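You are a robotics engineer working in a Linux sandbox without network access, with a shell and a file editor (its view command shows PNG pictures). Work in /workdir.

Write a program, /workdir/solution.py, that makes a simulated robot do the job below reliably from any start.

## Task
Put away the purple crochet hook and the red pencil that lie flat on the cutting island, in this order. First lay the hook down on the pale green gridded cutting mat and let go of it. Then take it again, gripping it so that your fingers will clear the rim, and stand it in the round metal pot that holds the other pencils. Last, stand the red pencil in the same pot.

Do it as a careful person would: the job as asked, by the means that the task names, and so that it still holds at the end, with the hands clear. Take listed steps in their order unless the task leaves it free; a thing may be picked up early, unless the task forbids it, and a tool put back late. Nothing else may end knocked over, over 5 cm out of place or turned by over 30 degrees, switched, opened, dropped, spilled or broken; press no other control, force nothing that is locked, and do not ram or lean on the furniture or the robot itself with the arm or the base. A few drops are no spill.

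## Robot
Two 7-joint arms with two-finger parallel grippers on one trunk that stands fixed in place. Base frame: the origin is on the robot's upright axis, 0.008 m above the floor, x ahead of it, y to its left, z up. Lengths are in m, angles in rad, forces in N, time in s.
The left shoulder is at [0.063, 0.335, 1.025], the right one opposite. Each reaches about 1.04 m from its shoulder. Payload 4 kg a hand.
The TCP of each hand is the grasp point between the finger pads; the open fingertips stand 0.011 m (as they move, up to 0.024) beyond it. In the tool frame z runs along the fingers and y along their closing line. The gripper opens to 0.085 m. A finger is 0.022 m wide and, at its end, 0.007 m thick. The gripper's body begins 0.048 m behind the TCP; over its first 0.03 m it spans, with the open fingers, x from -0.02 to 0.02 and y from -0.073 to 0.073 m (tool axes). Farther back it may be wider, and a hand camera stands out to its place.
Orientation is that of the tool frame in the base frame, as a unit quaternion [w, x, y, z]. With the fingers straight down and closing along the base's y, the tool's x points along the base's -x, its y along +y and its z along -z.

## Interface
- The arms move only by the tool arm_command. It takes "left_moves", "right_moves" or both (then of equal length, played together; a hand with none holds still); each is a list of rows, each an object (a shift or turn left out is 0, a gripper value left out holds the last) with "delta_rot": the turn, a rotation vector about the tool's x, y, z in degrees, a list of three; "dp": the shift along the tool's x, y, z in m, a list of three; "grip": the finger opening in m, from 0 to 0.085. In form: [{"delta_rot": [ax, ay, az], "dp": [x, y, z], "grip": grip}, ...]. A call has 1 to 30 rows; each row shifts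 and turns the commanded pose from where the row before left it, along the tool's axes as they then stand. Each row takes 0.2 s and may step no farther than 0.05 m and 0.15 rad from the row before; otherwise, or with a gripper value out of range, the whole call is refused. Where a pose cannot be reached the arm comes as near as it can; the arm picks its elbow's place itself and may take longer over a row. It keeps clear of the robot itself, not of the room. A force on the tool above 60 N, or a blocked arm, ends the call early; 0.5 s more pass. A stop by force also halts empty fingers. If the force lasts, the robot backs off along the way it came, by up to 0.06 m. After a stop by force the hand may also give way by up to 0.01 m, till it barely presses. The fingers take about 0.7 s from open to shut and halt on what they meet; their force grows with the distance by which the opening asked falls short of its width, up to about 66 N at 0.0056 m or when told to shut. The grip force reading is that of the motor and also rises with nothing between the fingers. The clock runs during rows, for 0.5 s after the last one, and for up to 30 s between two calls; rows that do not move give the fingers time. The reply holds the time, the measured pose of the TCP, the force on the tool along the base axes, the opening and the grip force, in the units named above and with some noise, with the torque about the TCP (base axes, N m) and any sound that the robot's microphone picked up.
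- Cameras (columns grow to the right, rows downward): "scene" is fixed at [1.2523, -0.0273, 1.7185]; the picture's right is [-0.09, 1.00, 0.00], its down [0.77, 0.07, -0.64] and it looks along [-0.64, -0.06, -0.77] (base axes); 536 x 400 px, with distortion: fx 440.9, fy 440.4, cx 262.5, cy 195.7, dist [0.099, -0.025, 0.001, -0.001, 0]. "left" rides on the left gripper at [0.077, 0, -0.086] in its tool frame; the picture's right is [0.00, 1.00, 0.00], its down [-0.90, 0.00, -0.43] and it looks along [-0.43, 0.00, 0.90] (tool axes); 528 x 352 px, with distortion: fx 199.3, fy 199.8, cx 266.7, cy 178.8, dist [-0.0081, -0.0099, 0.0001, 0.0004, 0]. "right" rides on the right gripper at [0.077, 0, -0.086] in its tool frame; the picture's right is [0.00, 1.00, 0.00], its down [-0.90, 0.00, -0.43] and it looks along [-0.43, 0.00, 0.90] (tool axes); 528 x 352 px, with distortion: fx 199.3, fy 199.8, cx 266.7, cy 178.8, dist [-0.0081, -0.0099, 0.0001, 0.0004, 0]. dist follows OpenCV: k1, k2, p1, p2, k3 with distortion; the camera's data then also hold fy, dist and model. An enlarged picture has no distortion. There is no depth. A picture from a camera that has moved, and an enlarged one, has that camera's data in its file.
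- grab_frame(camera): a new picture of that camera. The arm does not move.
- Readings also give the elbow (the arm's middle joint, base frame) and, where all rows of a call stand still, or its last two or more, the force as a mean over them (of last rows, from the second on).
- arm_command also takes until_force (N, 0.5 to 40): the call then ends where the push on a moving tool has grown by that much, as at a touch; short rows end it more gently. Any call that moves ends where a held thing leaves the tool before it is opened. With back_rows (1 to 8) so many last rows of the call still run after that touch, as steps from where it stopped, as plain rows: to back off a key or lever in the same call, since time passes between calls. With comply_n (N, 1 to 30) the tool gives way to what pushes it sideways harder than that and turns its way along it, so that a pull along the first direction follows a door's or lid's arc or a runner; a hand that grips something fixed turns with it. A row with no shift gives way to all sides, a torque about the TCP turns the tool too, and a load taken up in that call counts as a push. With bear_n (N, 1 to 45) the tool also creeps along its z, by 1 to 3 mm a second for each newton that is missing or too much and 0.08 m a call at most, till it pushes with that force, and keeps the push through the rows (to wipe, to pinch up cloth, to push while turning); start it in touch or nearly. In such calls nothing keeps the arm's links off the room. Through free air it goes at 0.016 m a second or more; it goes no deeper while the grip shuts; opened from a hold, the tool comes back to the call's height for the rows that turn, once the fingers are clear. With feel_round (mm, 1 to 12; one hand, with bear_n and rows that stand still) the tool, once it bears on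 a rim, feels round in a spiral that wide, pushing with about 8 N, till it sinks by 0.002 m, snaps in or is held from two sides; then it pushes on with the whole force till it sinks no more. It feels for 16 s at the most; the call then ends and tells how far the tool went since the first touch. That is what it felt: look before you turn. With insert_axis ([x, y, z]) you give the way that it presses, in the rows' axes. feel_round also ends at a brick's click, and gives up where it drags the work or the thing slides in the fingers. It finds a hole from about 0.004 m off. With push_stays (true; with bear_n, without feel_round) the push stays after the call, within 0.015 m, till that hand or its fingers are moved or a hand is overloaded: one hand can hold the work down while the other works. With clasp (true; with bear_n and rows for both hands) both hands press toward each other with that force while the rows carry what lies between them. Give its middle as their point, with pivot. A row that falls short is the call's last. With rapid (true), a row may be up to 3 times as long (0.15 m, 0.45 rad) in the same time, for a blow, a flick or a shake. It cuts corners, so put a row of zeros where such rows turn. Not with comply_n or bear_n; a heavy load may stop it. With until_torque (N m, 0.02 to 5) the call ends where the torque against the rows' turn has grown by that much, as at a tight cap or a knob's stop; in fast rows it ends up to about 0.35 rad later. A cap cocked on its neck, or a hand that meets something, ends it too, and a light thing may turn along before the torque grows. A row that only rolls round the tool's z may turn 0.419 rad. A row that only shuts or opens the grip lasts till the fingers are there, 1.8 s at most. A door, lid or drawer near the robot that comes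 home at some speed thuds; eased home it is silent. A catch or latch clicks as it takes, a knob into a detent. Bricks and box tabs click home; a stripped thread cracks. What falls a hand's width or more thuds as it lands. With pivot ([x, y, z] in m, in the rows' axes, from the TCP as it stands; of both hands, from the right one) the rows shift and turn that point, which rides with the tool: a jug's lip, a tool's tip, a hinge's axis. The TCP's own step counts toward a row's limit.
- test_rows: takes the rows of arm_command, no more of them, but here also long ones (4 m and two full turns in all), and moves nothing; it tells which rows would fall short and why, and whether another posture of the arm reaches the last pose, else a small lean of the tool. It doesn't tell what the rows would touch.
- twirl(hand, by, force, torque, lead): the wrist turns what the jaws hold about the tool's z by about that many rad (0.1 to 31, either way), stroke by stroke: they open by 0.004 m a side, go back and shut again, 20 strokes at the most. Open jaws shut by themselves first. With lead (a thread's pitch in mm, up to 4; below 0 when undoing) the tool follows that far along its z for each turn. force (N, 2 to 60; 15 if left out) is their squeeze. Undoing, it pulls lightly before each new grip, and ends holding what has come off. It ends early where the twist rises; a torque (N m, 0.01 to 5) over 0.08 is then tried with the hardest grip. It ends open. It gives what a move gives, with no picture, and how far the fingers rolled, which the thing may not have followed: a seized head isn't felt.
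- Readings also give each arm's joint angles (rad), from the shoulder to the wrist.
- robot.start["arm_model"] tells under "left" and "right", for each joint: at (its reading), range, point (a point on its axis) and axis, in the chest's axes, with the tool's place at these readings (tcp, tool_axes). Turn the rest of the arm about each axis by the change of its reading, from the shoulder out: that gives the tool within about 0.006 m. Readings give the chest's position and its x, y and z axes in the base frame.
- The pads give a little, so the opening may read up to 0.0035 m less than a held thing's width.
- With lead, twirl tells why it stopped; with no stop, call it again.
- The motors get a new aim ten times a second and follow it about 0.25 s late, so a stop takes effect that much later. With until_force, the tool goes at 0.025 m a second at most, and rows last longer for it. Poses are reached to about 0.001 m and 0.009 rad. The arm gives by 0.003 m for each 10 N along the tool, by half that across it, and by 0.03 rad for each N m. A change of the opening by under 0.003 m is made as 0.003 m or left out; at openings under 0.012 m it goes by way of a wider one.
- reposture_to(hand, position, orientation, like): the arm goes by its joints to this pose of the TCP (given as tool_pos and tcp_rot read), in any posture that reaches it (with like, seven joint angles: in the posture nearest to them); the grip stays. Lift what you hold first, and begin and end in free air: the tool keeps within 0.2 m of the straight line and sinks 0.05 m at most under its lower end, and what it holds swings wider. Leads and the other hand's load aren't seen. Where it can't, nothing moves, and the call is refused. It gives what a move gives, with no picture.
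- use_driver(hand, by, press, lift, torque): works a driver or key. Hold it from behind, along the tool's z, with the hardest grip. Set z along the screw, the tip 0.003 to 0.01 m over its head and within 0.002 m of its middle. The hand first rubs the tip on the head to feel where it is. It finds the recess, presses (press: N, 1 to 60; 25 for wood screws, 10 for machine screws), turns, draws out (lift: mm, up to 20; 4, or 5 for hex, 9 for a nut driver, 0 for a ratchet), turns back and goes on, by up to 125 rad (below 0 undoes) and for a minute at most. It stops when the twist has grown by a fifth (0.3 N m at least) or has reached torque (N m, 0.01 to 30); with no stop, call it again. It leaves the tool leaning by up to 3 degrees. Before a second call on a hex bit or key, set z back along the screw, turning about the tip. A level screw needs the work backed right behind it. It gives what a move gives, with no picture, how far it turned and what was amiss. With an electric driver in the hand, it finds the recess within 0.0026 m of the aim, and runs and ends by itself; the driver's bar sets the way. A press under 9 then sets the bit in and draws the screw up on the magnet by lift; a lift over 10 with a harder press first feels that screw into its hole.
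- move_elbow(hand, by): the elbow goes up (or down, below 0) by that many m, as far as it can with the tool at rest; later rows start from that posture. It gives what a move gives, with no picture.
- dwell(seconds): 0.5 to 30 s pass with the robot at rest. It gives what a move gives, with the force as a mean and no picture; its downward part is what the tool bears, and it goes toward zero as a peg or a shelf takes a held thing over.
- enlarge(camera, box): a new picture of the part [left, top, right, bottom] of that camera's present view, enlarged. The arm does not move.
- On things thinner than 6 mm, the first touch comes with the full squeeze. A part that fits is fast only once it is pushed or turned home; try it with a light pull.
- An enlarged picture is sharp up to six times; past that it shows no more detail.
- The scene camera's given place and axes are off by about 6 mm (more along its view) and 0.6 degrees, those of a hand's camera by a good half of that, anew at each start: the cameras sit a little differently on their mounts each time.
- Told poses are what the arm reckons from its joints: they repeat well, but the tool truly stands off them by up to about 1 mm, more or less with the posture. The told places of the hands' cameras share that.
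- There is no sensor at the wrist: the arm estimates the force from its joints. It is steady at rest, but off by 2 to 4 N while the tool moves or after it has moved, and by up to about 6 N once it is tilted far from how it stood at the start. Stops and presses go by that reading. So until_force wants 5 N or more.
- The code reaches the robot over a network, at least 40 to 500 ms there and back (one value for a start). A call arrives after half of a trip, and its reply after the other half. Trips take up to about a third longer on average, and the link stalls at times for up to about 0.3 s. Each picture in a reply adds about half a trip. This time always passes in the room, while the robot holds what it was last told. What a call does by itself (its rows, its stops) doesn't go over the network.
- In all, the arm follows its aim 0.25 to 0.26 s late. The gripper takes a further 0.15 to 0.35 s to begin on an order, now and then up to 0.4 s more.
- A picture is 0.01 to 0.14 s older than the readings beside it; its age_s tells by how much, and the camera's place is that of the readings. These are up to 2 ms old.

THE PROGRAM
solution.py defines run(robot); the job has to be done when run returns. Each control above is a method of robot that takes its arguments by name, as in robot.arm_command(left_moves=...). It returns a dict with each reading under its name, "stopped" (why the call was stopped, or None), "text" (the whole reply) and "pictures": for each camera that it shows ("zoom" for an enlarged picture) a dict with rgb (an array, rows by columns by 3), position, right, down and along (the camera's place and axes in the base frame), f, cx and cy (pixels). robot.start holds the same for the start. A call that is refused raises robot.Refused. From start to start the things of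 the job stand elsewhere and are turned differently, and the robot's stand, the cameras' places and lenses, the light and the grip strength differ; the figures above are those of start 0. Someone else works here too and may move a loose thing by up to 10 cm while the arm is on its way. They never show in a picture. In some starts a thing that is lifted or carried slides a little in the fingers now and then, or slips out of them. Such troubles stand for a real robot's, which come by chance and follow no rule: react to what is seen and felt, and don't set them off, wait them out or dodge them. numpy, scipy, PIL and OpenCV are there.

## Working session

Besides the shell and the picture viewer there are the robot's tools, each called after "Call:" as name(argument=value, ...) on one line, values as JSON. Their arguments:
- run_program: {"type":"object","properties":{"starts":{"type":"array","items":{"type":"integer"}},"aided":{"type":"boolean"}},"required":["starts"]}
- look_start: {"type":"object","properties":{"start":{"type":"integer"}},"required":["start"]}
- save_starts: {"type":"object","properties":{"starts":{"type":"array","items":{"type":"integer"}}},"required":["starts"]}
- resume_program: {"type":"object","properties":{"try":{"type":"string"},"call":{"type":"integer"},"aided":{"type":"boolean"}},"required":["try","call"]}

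Start 0 reads:
clock: 0.0
left_tool_pos: [0.3525, 0.1314, 1.1945]
left_tcp_rot: [0.001, 0.0, 1.0, -0.001]
left_contact_force: [0.0, 0.0, 0.0]
left_moment: [0.0, 0.0, 0.0]
left_grip_width: 0.0851
left_grip_force: 0.1
left_joint angles: [0.517, 0.108, -0.091, 1.267, 0.01, 1.763, 2.538]
left_elbow: [0.102, 0.3121, 1.443]
right_tool_pos: [0.4178, -0.1925, 1.1162]
right_tcp_rot: [0.001, 0.0, 1.0, 0.001]
right_contact_force: [0.0, 0.0, 0.0]
right_moment: [0.0, 0.0, 0.0]
right_grip_width: 0.0851
right_grip_force: 0.1
right_joint angles: [-0.438, 0.333, -1.134, 1.428, 0.302, 1.567, 2.466]
right_elbow: [0.1759, -0.394, 1.4241]
chest position: [0.0, 0.0001, 1.0247]
chest axes: [[1.0, 0.0, 0.0], [0.0, 1.0, 0.0], [0.0, 0.0, 1.0]]
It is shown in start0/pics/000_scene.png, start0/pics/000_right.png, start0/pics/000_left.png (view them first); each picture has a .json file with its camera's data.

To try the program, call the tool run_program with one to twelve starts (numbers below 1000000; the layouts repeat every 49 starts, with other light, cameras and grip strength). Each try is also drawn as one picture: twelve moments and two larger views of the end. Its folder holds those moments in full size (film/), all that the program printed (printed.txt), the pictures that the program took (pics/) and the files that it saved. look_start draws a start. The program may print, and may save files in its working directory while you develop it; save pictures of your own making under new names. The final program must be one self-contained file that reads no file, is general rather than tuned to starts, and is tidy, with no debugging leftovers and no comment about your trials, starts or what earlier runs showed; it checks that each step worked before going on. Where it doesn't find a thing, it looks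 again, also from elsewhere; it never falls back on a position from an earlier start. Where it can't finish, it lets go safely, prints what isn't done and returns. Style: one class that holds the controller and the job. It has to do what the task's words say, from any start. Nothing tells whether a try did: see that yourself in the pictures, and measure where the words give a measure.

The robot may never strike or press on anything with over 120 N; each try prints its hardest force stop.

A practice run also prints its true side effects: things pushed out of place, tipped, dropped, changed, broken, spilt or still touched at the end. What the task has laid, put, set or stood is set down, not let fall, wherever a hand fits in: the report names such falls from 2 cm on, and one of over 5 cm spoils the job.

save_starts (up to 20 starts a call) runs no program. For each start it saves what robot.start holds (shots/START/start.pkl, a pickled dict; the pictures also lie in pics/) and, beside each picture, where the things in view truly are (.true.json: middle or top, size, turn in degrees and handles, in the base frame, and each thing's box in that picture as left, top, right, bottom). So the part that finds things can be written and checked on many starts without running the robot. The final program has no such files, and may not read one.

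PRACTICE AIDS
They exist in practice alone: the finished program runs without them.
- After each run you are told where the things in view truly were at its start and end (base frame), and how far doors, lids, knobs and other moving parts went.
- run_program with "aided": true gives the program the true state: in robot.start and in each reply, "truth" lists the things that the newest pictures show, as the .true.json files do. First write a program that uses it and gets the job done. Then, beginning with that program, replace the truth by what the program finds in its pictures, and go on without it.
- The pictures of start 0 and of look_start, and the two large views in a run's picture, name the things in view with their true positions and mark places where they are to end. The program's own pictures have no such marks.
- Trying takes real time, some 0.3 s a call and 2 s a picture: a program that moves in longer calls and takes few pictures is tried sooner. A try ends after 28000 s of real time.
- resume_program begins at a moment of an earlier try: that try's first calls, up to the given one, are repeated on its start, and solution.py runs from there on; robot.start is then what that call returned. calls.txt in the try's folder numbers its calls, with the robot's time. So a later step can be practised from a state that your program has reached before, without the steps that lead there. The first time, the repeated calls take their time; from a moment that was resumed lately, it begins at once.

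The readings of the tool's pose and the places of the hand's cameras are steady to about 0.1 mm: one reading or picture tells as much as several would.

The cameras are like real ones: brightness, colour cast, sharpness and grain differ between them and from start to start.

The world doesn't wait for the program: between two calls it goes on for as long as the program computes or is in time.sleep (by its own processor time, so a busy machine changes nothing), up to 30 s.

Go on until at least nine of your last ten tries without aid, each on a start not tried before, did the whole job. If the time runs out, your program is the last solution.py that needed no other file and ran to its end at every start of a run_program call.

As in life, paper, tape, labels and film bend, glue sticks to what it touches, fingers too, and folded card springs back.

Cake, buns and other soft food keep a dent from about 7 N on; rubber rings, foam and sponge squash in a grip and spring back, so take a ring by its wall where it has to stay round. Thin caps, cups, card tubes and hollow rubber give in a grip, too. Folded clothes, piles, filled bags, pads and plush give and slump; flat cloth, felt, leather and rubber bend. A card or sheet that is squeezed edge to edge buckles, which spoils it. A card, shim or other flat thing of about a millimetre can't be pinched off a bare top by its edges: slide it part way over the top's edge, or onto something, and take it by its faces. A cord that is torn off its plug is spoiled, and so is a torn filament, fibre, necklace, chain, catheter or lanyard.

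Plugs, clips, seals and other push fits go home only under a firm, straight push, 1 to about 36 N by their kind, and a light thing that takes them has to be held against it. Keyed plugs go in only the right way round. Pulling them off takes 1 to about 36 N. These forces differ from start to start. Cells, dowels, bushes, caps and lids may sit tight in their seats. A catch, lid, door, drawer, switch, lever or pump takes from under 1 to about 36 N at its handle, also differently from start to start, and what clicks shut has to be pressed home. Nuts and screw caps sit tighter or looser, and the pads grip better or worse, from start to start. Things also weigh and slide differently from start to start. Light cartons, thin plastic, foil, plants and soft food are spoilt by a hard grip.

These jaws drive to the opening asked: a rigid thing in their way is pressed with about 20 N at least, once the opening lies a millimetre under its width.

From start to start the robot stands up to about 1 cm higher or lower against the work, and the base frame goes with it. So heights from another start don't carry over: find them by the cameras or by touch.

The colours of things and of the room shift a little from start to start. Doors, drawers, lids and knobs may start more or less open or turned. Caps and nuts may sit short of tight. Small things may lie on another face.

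```bash
cd /workdir; ls -laR . | head -50; cat start0/pics/*.json; nproc; python3 -c "import cv2, numpy, scipy; print(cv2.__version__, numpy.__version__, scipy.__version__)"
```

```text
.:
total 16
drwxr-xr-x  4 agent agent 4096 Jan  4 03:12 .
drwxr-xr-x 22 root  root  4096 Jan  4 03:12 ..
drwxr-xr-x  2 agent agent 4096 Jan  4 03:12 pics
drwxr-xr-x  3 agent agent 4096 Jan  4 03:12 start0

./pics:
total 8
drwxr-xr-x 2 agent agent 4096 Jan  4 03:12 .
drwxr-xr-x 4 agent agent 4096 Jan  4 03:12 ..

./start0:
total 12
drwxr-xr-x 3 agent agent 4096 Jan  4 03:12 .
drwxr-xr-x 4 agent agent 4096 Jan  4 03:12 ..
drwxr-xr-x 2 agent agent 4096 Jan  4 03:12 pics

./start0/pics:
total 852
drwxr-xr-x 2 agent agent   4096 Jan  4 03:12 .
drwxr-xr-x 3 agent agent   4096 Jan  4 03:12 ..
-rw-r--r-- 1 agent agent    274 Jan  1  1970 000_left.json
-rw-r--r-- 1 agent agent 281739 Jan  1  1970 000_left.png
-rw-r--r-- 1 agent agent    275 Jan  1  1970 000_right.json
-rw-r--r-- 1 agent agent 270983 Jan  1  1970 000_right.png
-rw-r--r-- 1 agent agent    272 Jan  1  1970 000_scene.json
-rw-r--r-- 1 agent agent 294600 Jan  1  1970 000_scene.png
{"position": [0.2751, 0.132, 1.2809], "right": [0.0005, 1.0, 0.0001], "down": [0.9023, -0.0006, 0.4312], "along": [0.4312, -0.0001, -0.9023], "f": 199.3, "cx": 266.7, "cy": 178.8, "fy": 199.8, "dist": [-0.0081, -0.0099, 0.0001, 0.0004, 0], "model": "radial", "age_s": 0.038}{"position": [0.3414, -0.1923, 1.2023], "right": [-0.0001, 1.0, 0.0024], "down": [0.9025, -0.001, 0.4307], "along": [0.4307, 0.0022, -0.9025], "f": 199.3, "cx": 266.7, "cy": 178.8, "fy": 199.8, "dist": [-0.0081, -0.0099, 0.0001, 0.0004, 0], "model": "radial", "age_s": 0.018}{"position": [1.2523, -0.0273, 1.7185], "right": [-0.0948, 0.9955, 0.0], "down": [0.766, 0.073, -0.6387], "along": [-0.6358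, -0.0606, -0.7695], "f": 440.9, "cx": 262.5, "cy": 195.7, "fy": 440.4, "dist": [0.099, -0.025, 0.001, -0.001, 0], "model": "radial", "age_s": 0.125}2
4.12.0 2.3.5 1.16.1
```

View /workdir/start0/pics/000_scene.png

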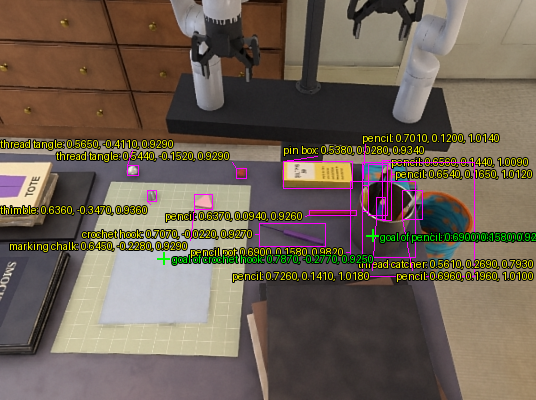

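View /workdir/start0/pics/000_right.png

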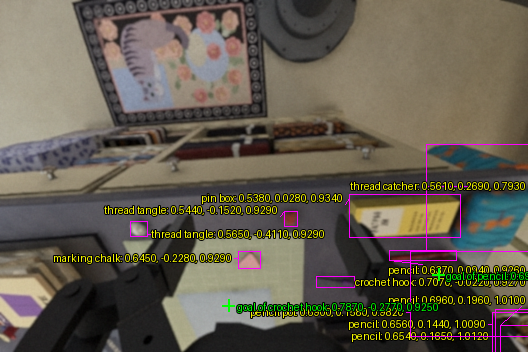

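View /workdir/start0/pics/000_left.png

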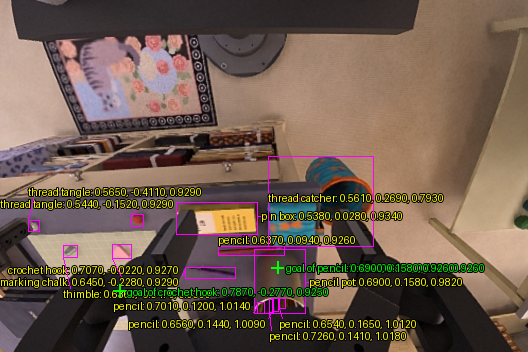

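Call:
save_starts(starts=[0,1,2,3,4,5,6,7,8,9,10,11,12,13,14,15,16,17,18,19])

```text
shots/0: start.pkl, pics/000_scene.true.json, pics/000_right.true.json, pics/000_left.true.json
shots/1: start.pkl, pics/000_scene.true.json, pics/000_right.true.json, pics/000_left.true.json
shots/2: start.pkl, pics/000_scene.true.json, pics/000_right.true.json, pics/000_left.true.json
shots/3: start.pkl, pics/000_scene.true.json, pics/000_right.true.json, pics/000_left.true.json
shots/4: start.pkl, pics/000_scene.true.json, pics/000_right.true.json, pics/000_left.true.json
shots/5: start.pkl, pics/000_scene.true.json, pics/000_right.true.json, pics/000_left.true.json
shots/6: start.pkl, pics/000_scene.true.json, pics/000_right.true.json, pics/000_left.true.json
shots/7: start.pkl, pics/000_scene.true.json, pics/000_right.true.json, pics/000_left.true.json
shots/8: start.pkl, pics/000_scene.true.json, pics/000_right.true.json, pics/000_left.true.json
shots/9: start.pkl, pics/000_scene.true.json, pics/000_right.true.json, pics/000_left.true.json
shots/10: start.pkl, pics/000_scene.true.json, pics/000_right.true.json, pics/000_left.true.json
shots/11: start.pkl, pics/000_scene.true.json, pics/000_right.true.json, pics/000_left.true.json
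shots/12: start.pkl, pics/000_scene.true.json, pics/000_right.true.json, pics/000_left.true.json
shots/13: start.pkl, pics/000_scene.true.json, pics/000_right.true.json, pics/000_left.true.json
shots/14: start.pkl, pics/000_scene.true.json, pics/000_right.true.json, pics/000_left.true.json
shots/15: start.pkl, pics/000_scene.true.json, pics/000_right.true.json, pics/000_left.true.json
shots/16: start.pkl, pics/000_scene.true.json, pics/000_right.true.json, pics/000_left.true.json
shots/17: start.pkl, pics/000_scene.true.json, pics/000_right.true.json, pics/000_left.true.json
shots/18: start.pkl, pics/000_scene.true.json, pics/000_right.true.json, pics/000_left.true.json
shots/19: start.pkl, pics/000_scene.true.json, pics/000_right.true.json, pics/000_left.true.json
```

```bash
cd /workdir; ls -R shots/0; cat shots/0/pics/000_scene.true.json; python3 -c "
import pickle
d=pickle.load(open('shots/0/start.pkl','rb'))
for k,v in d.items():
    if k=='pictures':
        for c,p in v.items(): print(c,{a:(b if a!='rgb' else b.shape) for a,b in p.items()})
    else: print(k,repr(v))
"
```

```text
shots/0:
pics
start.pkl

shots/0/pics:
000_left.json
000_left.png
000_left.true.json
000_right.json
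000_right.png
000_right.true.json
000_scene.json
000_scene.png
000_scene.true.json
{"time_s": 0.0, "things": [{"name": "crochet hook", "centre": [0.707, -0.022, 0.927], "size": [0.012, 0.146, 0.011], "yaw": 167.0, "tilt": 0, "foot_top_z": [0.922, 0.933], "box": [259, 223, 325, 246]}, {"name": "cutting mat", "top": [0.787, -0.277, 0.925], "size": [0.38, 0.31], "yaw": -176.0}, {"name": "pencil pot", "top": [0.69, 0.158, 0.926], "size": [0.074, 0.074], "yaw": -176.0}, {"name": "pencil", "centre": [0.637, 0.094, 0.926], "size": [0.009, 0.008, 0.16], "yaw": -174.0, "tilt": 90, "foot_top_z": [0.922, 0.93], "box": [309, 210, 356, 215]}, {"name": "thread tangle", "centre": [0.544, -0.152, 0.929], "size": [0.028, 0.024, 0.015], "yaw": -114.0, "tilt": 0, "foot_top_z": [0.922, 0.937], "box": [236, 168, 246, 178]}, {"name": "marking chalk", "centre": [0.645, -0.228, 0.929], "size": [0.041, 0.038, 0.008], "yaw": -156.0, "tilt": 0, "foot_top_z": [0.925, 0.933], "box": [194, 194, 212, 209]}, {"name": "pin box", "centre": [0.538, 0.028, 0.934], "size": [0.06, 0.16, 0.025], "yaw": -176.0, "tilt": 0, "foot_top_z": [0.922, 0.947], "box": [283, 161, 352, 188]}, {"name": "thread tangle", "centre": [0.565, -0.411, 0.929], "size": [0.028, 0.024, 0.015], "yaw": -112.0, "tilt": 0, "foot_top_z": [0.922, 0.937], "box": [127, 165, 138, 175]}, {"name": "thimble", "centre": [0.636, -0.347, 0.936], "size": [0.02, 0.02, 0.022], "yaw": -176.0, "tilt": 0, "foot_top_z": [0.925, 0.946], "box": [147, 190, 156, 201]}, {"name": "pencil", "centre": [0.654, 0.165, 1.012], "size": [0.009, 0.008, 0.176], "yaw": -177.0, "tilt": 14, "foot_top_z": [0.926, 1.099], "box": [382, 160, 391, 220]}, {"name": "pencil", "centre": [0.656, 0.144, 1.009], "size": [0.009, 0.008, 0.168], "yaw": -177.0, "tilt": 13, "foot_top_z": [0.926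, 1.092], "box": [368, 164, 387, 215]}, {"name": "thread catcher", "centre": [0.561, 0.269, 0.793], "size": [0.147, 0.263, 0.322], "yaw": -176.0, "tilt": 0, "foot_top_z": [0.632, 0.954], "box": [362, 162, 474, 276]}, {"name": "pencil", "centre": [0.701, 0.12, 1.014], "size": [0.009, 0.008, 0.176], "yaw": -176.0, "tilt": 9, "foot_top_z": [0.926, 1.101], "box": [362, 185, 368, 211]}, {"name": "pencil", "centre": [0.696, 0.196, 1.01], "size": [0.009, 0.008, 0.168], "yaw": -176.0, "tilt": 9, "foot_top_z": [0.926, 1.093], "box": [402, 190, 422, 219]}, {"name": "pencil pot", "centre": [0.69, 0.158, 0.982], "size": [0.104, 0.104, 0.12], "yaw": -176.0, "tilt": 0, "foot_top_z": [0.922, 1.042], "box": [350, 181, 415, 257]}, {"name": "pencil", "centre": [0.726, 0.141, 1.018], "size": [0.009, 0.008, 0.184], "yaw": -176.0, "tilt": 8, "foot_top_z": [0.926, 1.109], "box": [376, 197, 385, 219]}]}stopped None
text 'clock: 0.0\nleft_tool_pos: [0.3525, 0.1314, 1.1945]\nleft_tcp_rot: [0.001, 0.0, 1.0, -0.001]\nleft_contact_force: [0.0, 0.0, 0.0]\nleft_moment: [0.0, 0.0, 0.0]\nleft_grip_width: 0.0851\nleft_grip_force: 0.1\nleft_joint angles: [0.517, 0.108, -0.091, 1.267, 0.01, 1.763, 2.538]\nleft_elbow: [0.102, 0.3121, 1.443]\nright_tool_pos: [0.4178, -0.1925, 1.1162]\nright_tcp_rot: [0.001, 0.0, 1.0, 0.001]\nright_contact_force: [0.0, 0.0, 0.0]\nright_moment: [0.0, 0.0, 0.0]\nright_grip_width: 0.0851\nright_grip_force: 0.1\nright_joint angles: [-0.438, 0.333, -1.134, 1.428, 0.302, 1.567, 2.466]\nright_elbow: [0.1759, -0.394, 1.4241]\nchest position: [0.0, 0.0001, 1.0247]\nchest axes: [[1.0, 0.0, 0.0], [0.0, 1.0, 0.0], [0.0, 0.0, 1.0]]'
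clock 0.0
left_tool_pos [0.3525, 0.1314, 1.1945]
left_tcp_rot [0.001, 0.0, 1.0, -0.001]
left_contact_force [0.0, 0.0, 0.0]
left_moment [0.0, 0.0, 0.0]
left_grip_width 0.0851
left_grip_force 0.1
left_joint angles [0.517, 0.108, -0.091, 1.267, 0.01, 1.763, 2.538]
left_elbow [0.102, 0.3121, 1.443]
right_tool_pos [0.4178, -0.1925, 1.1162]
right_tcp_rot [0.001, 0.0, 1.0, 0.001]
right_contact_force [0.0, 0.0, 0.0]
right_moment [0.0, 0.0, 0.0]
right_grip_width 0.0851
right_grip_force 0.1
right_joint angles [-0.438, 0.333, -1.134, 1.428, 0.302, 1.567, 2.466]
right_elbow [0.1759, -0.394, 1.4241]
chest position [0.0, 0.0001, 1.0247]
chest axes [[1.0, 0.0, 0.0], [0.0, 1.0, 0.0], [0.0, 0.0, 1.0]]
scene {'position': array([ 1.2523, -0.0273,  1.7185]), 'right': array([-0.0948,  0.9955,  0.    ]), 'down': array([ 0.766 ,  0.073 , -0.6387]), 'along': array([-0.6358, -0.0606, -0.7695]), 'f': 440.9, 'cx': 262.5, 'cy': 195.7, 'fy': 440.4, 'dist': array([ 0.099, -0.025,  0.001, -0.001,  0.   ]), 'model': 'radial', 'age_s': 0.125, 'rgb': (400, 536, 3)}
right {'position': array([ 0.3414, -0.1923,  1.2023]), 'right': array([-1.0e-04,  1.0e+00,  2.4e-03]), 'down': array([ 0.9025, -0.001 ,  0.4307]), 'along': array([ 0.4307,  0.0022, -0.9025]), 'f': 199.3, 'cx': 266.7, 'cy': 178.8, 'fy': 199.8, 'dist': array([-0.0081, -0.0099,  0.0001,  0.0004,  0.    ]), 'model': 'radial', 'age_s': 0.018, 'rgb': (352, 528, 3)}
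left {'position': array([0.2751, 0.132 , 1.2809]), 'right': array([5.e-04, 1.e+00, 1.e-04]), 'down': array([ 9.023e-01, -6.000e-04,  4.312e-01]), 'along': array([ 4.312e-01, -1.000e-04, -9.023e-01]), 'f': 199.3, 'cx': 266.7, 'cy': 178.8, 'fy': 199.8, 'dist': array([-0.0081, -0.0099,  0.0001,  0.0004,  0.    ]), 'model': 'radial', 'age_s': 0.038, 'rgb': (352, 528, 3)}
arm_model {'left': {'at': [0.51662, 0.10856, -0.09023, 1.26781, 0.01012, 1.76331, 2.53771], 'range': [[-3.05433, 3.05433], [-2.19911, 2.19911], [-3.05433, 3.05433], [0.03491, 2.53073], [-3.05433, 3.05433], [-2.04204, 2.04204], [-3.05433, 3.05433]], 'point': [[0.06, 0.33, -0.1284], [0.0627, 0.3347, 0.0], [0.0856, 0.329, 0.2091], [0.1018, 0.3124, 0.4183], [0.2665, 0.191, 0.4587], [0.3519, 0.1318, 0.4793], [0.3521, 0.1315, 0.3118]], 'axis': [[0.0, 0.0, -1.0], [0.4939, 0.8695, 0.0], [0.0943, -0.0535, 0.9941], [0.5698, 0.8217, -0.0098], [0.8073, -0.5575, 0.1936], [0.5683, 0.8229, 0.0002], [0.0019, -0.0011, -1.0]], 'slides': [False, False, False, False, False, False, False], 'tcp': [0.3524, 0.1313, 0.1698], 'tool_axes': [[-1.0, 0.0005, -0.0019], [0.0005, 1.0, -0.0011], [0.0019, -0.0011, -1.0]]}, 'right': {'at': [-0.43808, 0.33318, -1.13446, 1.42733, 0.30107, 1.56713, 2.46685], 'range': [[-3.05433, 3.05433], [-2.19911, 2.19911], [-3.05433, 3.05433], [0.03491, 2.53073], [-3.05433, 3.05433], [-2.04204, 2.04204], [-3.05433, 3.05433]], 'point': [[0.06, -0.33, -0.1284], [0.0577, -0.3349, 0.0], [0.1173, -0.3698, 0.1988], [0.1758, -0.3943, 0.3995], [0.3348, -0.2593, 0.401], [0.4174, -0.193, 0.4008], [0.4176, -0.1927, 0.2334]], 'axis': [[0.0, 0.0, 1.0], [0.4243, 0.9055, 0.0], [-0.2962, 0.1388, -0.945], [-0.5962, 0.7461, 0.2964], [-0.7809, -0.6247, 0.0018], [-0.6247, 0.7809, -0.0001], [-0.0016, -0.0011, 1.0]], 'slides': [False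, False, False, False, False, False, False], 'tcp': [0.4178, -0.1925, 0.0913], 'tool_axes': [[-1.0, 0.0, -0.0016], [0.0, 1.0, 0.0011], [0.0016, 0.0011, -1.0]]}}
```

Call:
save_starts(starts=[20,21,22,23,24,25,26,27,28,29])

```text
shots/20: start.pkl, pics/000_scene.true.json, pics/000_right.true.json, pics/000_left.true.json
shots/21: start.pkl, pics/000_scene.true.json, pics/000_right.true.json, pics/000_left.true.json
shots/22: start.pkl, pics/000_scene.true.json, pics/000_right.true.json, pics/000_left.true.json
shots/23: start.pkl, pics/000_scene.true.json, pics/000_right.true.json, pics/000_left.true.json
shots/24: start.pkl, pics/000_scene.true.json, pics/000_right.true.json, pics/000_left.true.json
shots/25: start.pkl, pics/000_scene.true.json, pics/000_right.true.json, pics/000_left.true.json
shots/26: start.pkl, pics/000_scene.true.json, pics/000_right.true.json, pics/000_left.true.json
shots/27: start.pkl, pics/000_scene.true.json, pics/000_right.true.json, pics/000_left.true.json
shots/28: start.pkl, pics/000_scene.true.json, pics/000_right.true.json, pics/000_left.true.json
shots/29: start.pkl, pics/000_scene.true.json, pics/000_right.true.json, pics/000_left.true.json
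```

```bash
cd /workdir; mkdir -p dev view; cat > dev/mont.py <<'E'
import pickle, numpy as np, cv2, sys, json
ims=[]
for s in range(30):
    d=pickle.load(open(f'shots/{s}/start.pkl','rb'))
    im=d['pictures']['scene']['rgb'][:,:,::-1].copy()
    cv2.putText(im,str(s),(5,25),0,0.8,(0,255,255),2)
    ims.append(im)
for k in range(0,30,12):
    g=ims[k:k+12]
    while len(g)<12: g.append(np.zeros_like(ims[0]))
    cv2.imwrite(f'view/m{k}.jpg',np.vstack([np.hstack(g[i:i+3]) for i in range(0,12,3)]),[1,92])
for s in range(30):
    t=json.load(open(f'shots/{s}/pics/000_scene.true.json'))['things']
    d=pickle.load(open(f'shots/{s}/start.pkl','rb'))
    o=f'{s}: '
    for x in t:
        if x['name']=='crochet hook': o+=f"hook {x['centre']} {x['size']} y{x['yaw']} t{x['tilt']} | "
        if x['name']=='pencil' and x['tilt']>60: o+=f"pen {x['centre']} {x['size'][2]} y{x['yaw']} | "
        if x['name']=='cutting mat': o+=f"mat {x.get('top')} {x['size']} {x['yaw']} | "
        if x['name']=='pencil pot' and 'centre' in x: o+=f"pot {x['centre']} {x['size']} | "
    o+=str(sum(1 for x in t if x['name']=='pencil'))
    print(o)
E
python3 dev/mont.py
```

```text
0: hook [0.707, -0.022, 0.927] [0.012, 0.146, 0.011] y167.0 t0 | mat [0.787, -0.277, 0.925] [0.38, 0.31] -176.0 | pen [0.637, 0.094, 0.926] 0.16 y-174.0 | pot [0.69, 0.158, 0.982] [0.104, 0.104, 0.12] | 6
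1: hook [0.664, -0.072, 0.93] [0.012, 0.146, 0.011] y46.0 t0 | mat [0.92, -0.045, 0.928] [0.38, 0.31] -95.0 | pen [0.53, -0.135, 0.929] 0.16 y-94.0 | pot [0.475, -0.073, 0.985] [0.104, 0.104, 0.12] | 7
2: hook [0.775, -0.017, 0.937] [0.012, 0.146, 0.011] y178.0 t0 | mat [0.774, -0.314, 0.935] [0.38, 0.31] 176.0 | pen [0.671, 0.073, 0.936] 0.16 y178.0 | pot [0.731, 0.129, 0.992] [0.104, 0.104, 0.12] | 7
3: hook [0.626, -0.045, 0.932] [0.012, 0.146, 0.011] y99.0 t0 | mat [0.87, 0.068, 0.929] [0.38, 0.31] -86.0 | pen [0.501, -0.087, 0.931] 0.16 y-84.0 | pot [0.437, -0.036, 0.987] [0.104, 0.104, 0.12] | 7
4: hook [0.661, 0.05, 0.942] [0.012, 0.146, 0.011] y90.0 t0 | mat [0.782, -0.215, 0.94] [0.38, 0.31] -177.0 | pen [0.636, 0.158, 0.941] 0.16 y-176.0 | pot [0.689, 0.221, 0.997] [0.104, 0.104, 0.12] | 7
5: hook [0.607, 0.002, 0.944] [0.012, 0.146, 0.011] y70.0 t0 | mat [0.906, 0.0, 0.941] [0.38, 0.31] -95.0 | pen [0.516, -0.091, 0.942] 0.16 y-94.0 | pot [0.461, -0.03, 0.999] [0.104, 0.104, 0.12] | 7
6: hook [0.615, -0.093, 0.939] [0.012, 0.146, 0.011] y85.0 t0 | mat [0.903, 0.038, 0.936] [0.38, 0.31] -96.0 | pen [0.513, -0.051, 0.937] 0.16 y-94.0 | pot [0.459, 0.011, 0.993] [0.104, 0.104, 0.12] | 7
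7: hook [0.602, 0.028, 0.945] [0.012, 0.146, 0.011] y-2.0 t0 | mat [0.893, 0.067, 0.942] [0.38, 0.31] -92.0 | pen [0.51, -0.047, 0.943] 0.16 y-92.0 | pot [0.473, 0.039, 0.999] [0.104, 0.104, 0.12] | 7
8: hook [0.686, 0.008, 0.93] [0.012, 0.146, 0.011] y-33.0 t0 | mat [0.904, 0.083, 0.927] [0.38, 0.31] -85.0 | pen [0.537, -0.078, 0.929] 0.16 y-83.0 | pot [0.472, -0.028, 0.985] [0.104, 0.104, 0.12] | 7
9: hook [0.774, 0.06, 0.942] [0.012, 0.146, 0.011] y-177.0 t0 | mat [0.804, -0.215, 0.939] [0.38, 0.31] -175.0 | pen [0.645, 0.153, 0.94] 0.16 y-174.0 | mat None [0.4, 0.33, 0.003] -175.0 | 5
10: hook [0.61, 0.017, 0.928] [0.012, 0.146, 0.011] y91.0 t0 | mat [0.794, -0.174, 0.925] [0.38, 0.31] -174.0 | pen [0.628, 0.19, 0.927] 0.16 y-174.0 | 5
11: hook [0.72, -0.149, 0.932] [0.012, 0.146, 0.011] y4.0 t0 | mat [0.927, 0.028, 0.929] [0.38, 0.31] -88.0 | pen [0.544, -0.12, 0.93] 0.16 y-91.0 | pot [0.486, -0.062, 0.986] [0.104, 0.104, 0.12] | 7
12: hook [0.718, -0.071, 0.931] [0.012, 0.146, 0.011] y11.0 t0 | mat [0.92, -0.007, 0.928] [0.38, 0.31] -94.0 | pen [0.532, -0.109, 0.93] 0.16 y-92.0 | pot [0.476, -0.049, 0.986] [0.104, 0.104, 0.12] | 7
13: hook [0.65, -0.06, 0.93] [0.012, 0.146, 0.011] y103.0 t0 | mat [0.749, -0.27, 0.927] [0.38, 0.31] 178.0 | pen [0.636, 0.114, 0.928] 0.16 y179.0 | pot [0.695, 0.172, 0.984] [0.104, 0.104, 0.12] | 7
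14: hook [0.713, 0.079, 0.942] [0.012, 0.146, 0.011] y-86.0 t0 | mat [0.779, -0.207, 0.939] [0.38, 0.31] -176.0 | pen [0.629, 0.164, 0.941] 0.16 y-176.0 | pot [0.706, 0.214, 0.997] [0.104, 0.104, 0.12] | 7
15: hook [0.698, 0.032, 0.928] [0.012, 0.146, 0.011] y-149.0 t0 | mat [0.764, -0.279, 0.925] [0.38, 0.31] -179.0 | pen [0.634, 0.099, 0.926] 0.16 y-179.0 | pot [0.716, 0.216, 0.982] [0.104, 0.104, 0.12] | 7
16: hook [0.496, 0.071, 0.932] [0.012, 0.146, 0.011] y-94.0 t0 | mat [0.886, 0.073, 0.929] [0.38, 0.31] 85.0 | pen [0.504, -0.062, 0.93] 0.16 y-91.0 | pot [0.447, -0.003, 0.986] [0.104, 0.104, 0.12] | 7
17: hook [0.646, -0.146, 0.929] [0.012, 0.146, 0.011] y82.0 t0 | mat [0.899, 0.011, 0.926] [0.38, 0.31] -95.0 | pen [0.51, -0.084, 0.928] 0.16 y-93.0 | pot [0.455, -0.023, 0.984] [0.104, 0.104, 0.12] | 7
18: hook [0.726, -0.061, 0.938] [0.012, 0.146, 0.011] y22.0 t0 | mat [0.754, -0.306, 0.935] [0.38, 0.31] 176.0 | pen [0.653, 0.081, 0.936] 0.16 y178.0 | pot [0.712, 0.137, 0.992] [0.104, 0.104, 0.12] | mat None [0.4, 0.33, 0.003] 176.0 | 5
19: hook [0.629, -0.036, 0.927] [0.012, 0.146, 0.011] y2.0 t0 | mat [0.897, 0.043, 0.924] [0.38, 0.31] -93.0 | pen [0.511, -0.063, 0.926] 0.16 y-93.0 | pot [0.526, 0.015, 0.982] [0.104, 0.104, 0.12] | 7
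20: hook [0.575, -0.056, 0.944] [0.012, 0.146, 0.011] y101.0 t0 | mat [0.771, -0.252, 0.941] [0.38, 0.31] -179.0 | pen [0.636, 0.125, 0.942] 0.16 y-177.0 | pot [0.691, 0.186, 0.998] [0.104, 0.104, 0.12] | 7
21: hook [0.646, -0.008, 0.937] [0.012, 0.146, 0.011] y-143.0 t0 | mat [0.879, 0.084, 0.934] [0.38, 0.31] -85.0 | pen [0.513, -0.077, 0.936] 0.16 y-83.0 | pot [0.448, -0.027, 0.992] [0.104, 0.104, 0.12] | 7
22: hook [0.865, -0.082, 0.93] [0.012, 0.146, 0.011] y-116.0 t0 | mat [0.896, 0.218, 0.927] [0.38, 0.31] 132.0 | pen [0.787, -0.217, 0.928] 0.16 y-46.0 | pot [0.705, -0.215, 0.984] [0.104, 0.104, 0.12] | 7
23: hook [0.643, 0.034, 0.94] [0.012, 0.146, 0.011] y86.0 t0 | mat [0.771, -0.227, 0.937] [0.38, 0.31] -177.0 | pen [0.626, 0.147, 0.938] 0.16 y-176.0 | pot [0.679, 0.209, 0.995] [0.104, 0.104, 0.12] | 7
24: hook [0.701, -0.095, 0.932] [0.012, 0.146, 0.011] y79.0 t0 | mat [0.768, -0.285, 0.93] [0.38, 0.31] 178.0 | pen [0.655, 0.099, 0.931] 0.16 y179.0 | pot [0.713, 0.158, 0.987] [0.104, 0.104, 0.12] | 6
25: hook [0.609, 0.065, 0.93] [0.012, 0.146, 0.011] y-59.0 t0 | mat [0.882, 0.107, 0.927] [0.38, 0.31] -89.0 | pen [0.504, -0.025, 0.928] 0.16 y-88.0 | pot [0.443, 0.03, 0.984] [0.104, 0.104, 0.12] | 7
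26: hook [0.708, -0.01, 0.929] [0.012, 0.146, 0.011] y122.0 t0 | mat [0.804, -0.241, 0.926] [0.38, 0.31] -177.0 | pen [0.661, 0.133, 0.927] 0.16 y-176.0 | pot [0.715, 0.195, 0.983] [0.104, 0.104, 0.12] | 7
27: hook [0.542, -0.029, 0.93] [0.012, 0.146, 0.011] y84.0 t0 | mat [0.866, 0.154, 0.927] [0.38, 0.31] -86.0 | pen [0.495, 0.003, 0.928] 0.16 y-85.0 | pot [0.432, 0.055, 0.984] [0.104, 0.104, 0.12] | 7
28: hook [0.699, -0.003, 0.937] [0.012, 0.146, 0.011] y126.0 t0 | mat [0.797, -0.225, 0.934] [0.38, 0.31] -177.0 | pen [0.648, 0.146, 0.936] 0.16 y-175.0 | pot [0.701, 0.21, 0.992] [0.104, 0.104, 0.12] | 7
29: hook [0.661, 0.018, 0.93] [0.012, 0.146, 0.011] y84.0 t0 | mat [0.76, -0.2, 0.927] [0.38, 0.31] -179.0 | pen [0.626, 0.177, 0.928] 0.16 y-177.0 | pot [0.681, 0.238, 0.984] [0.104, 0.104, 0.12] | 6
```

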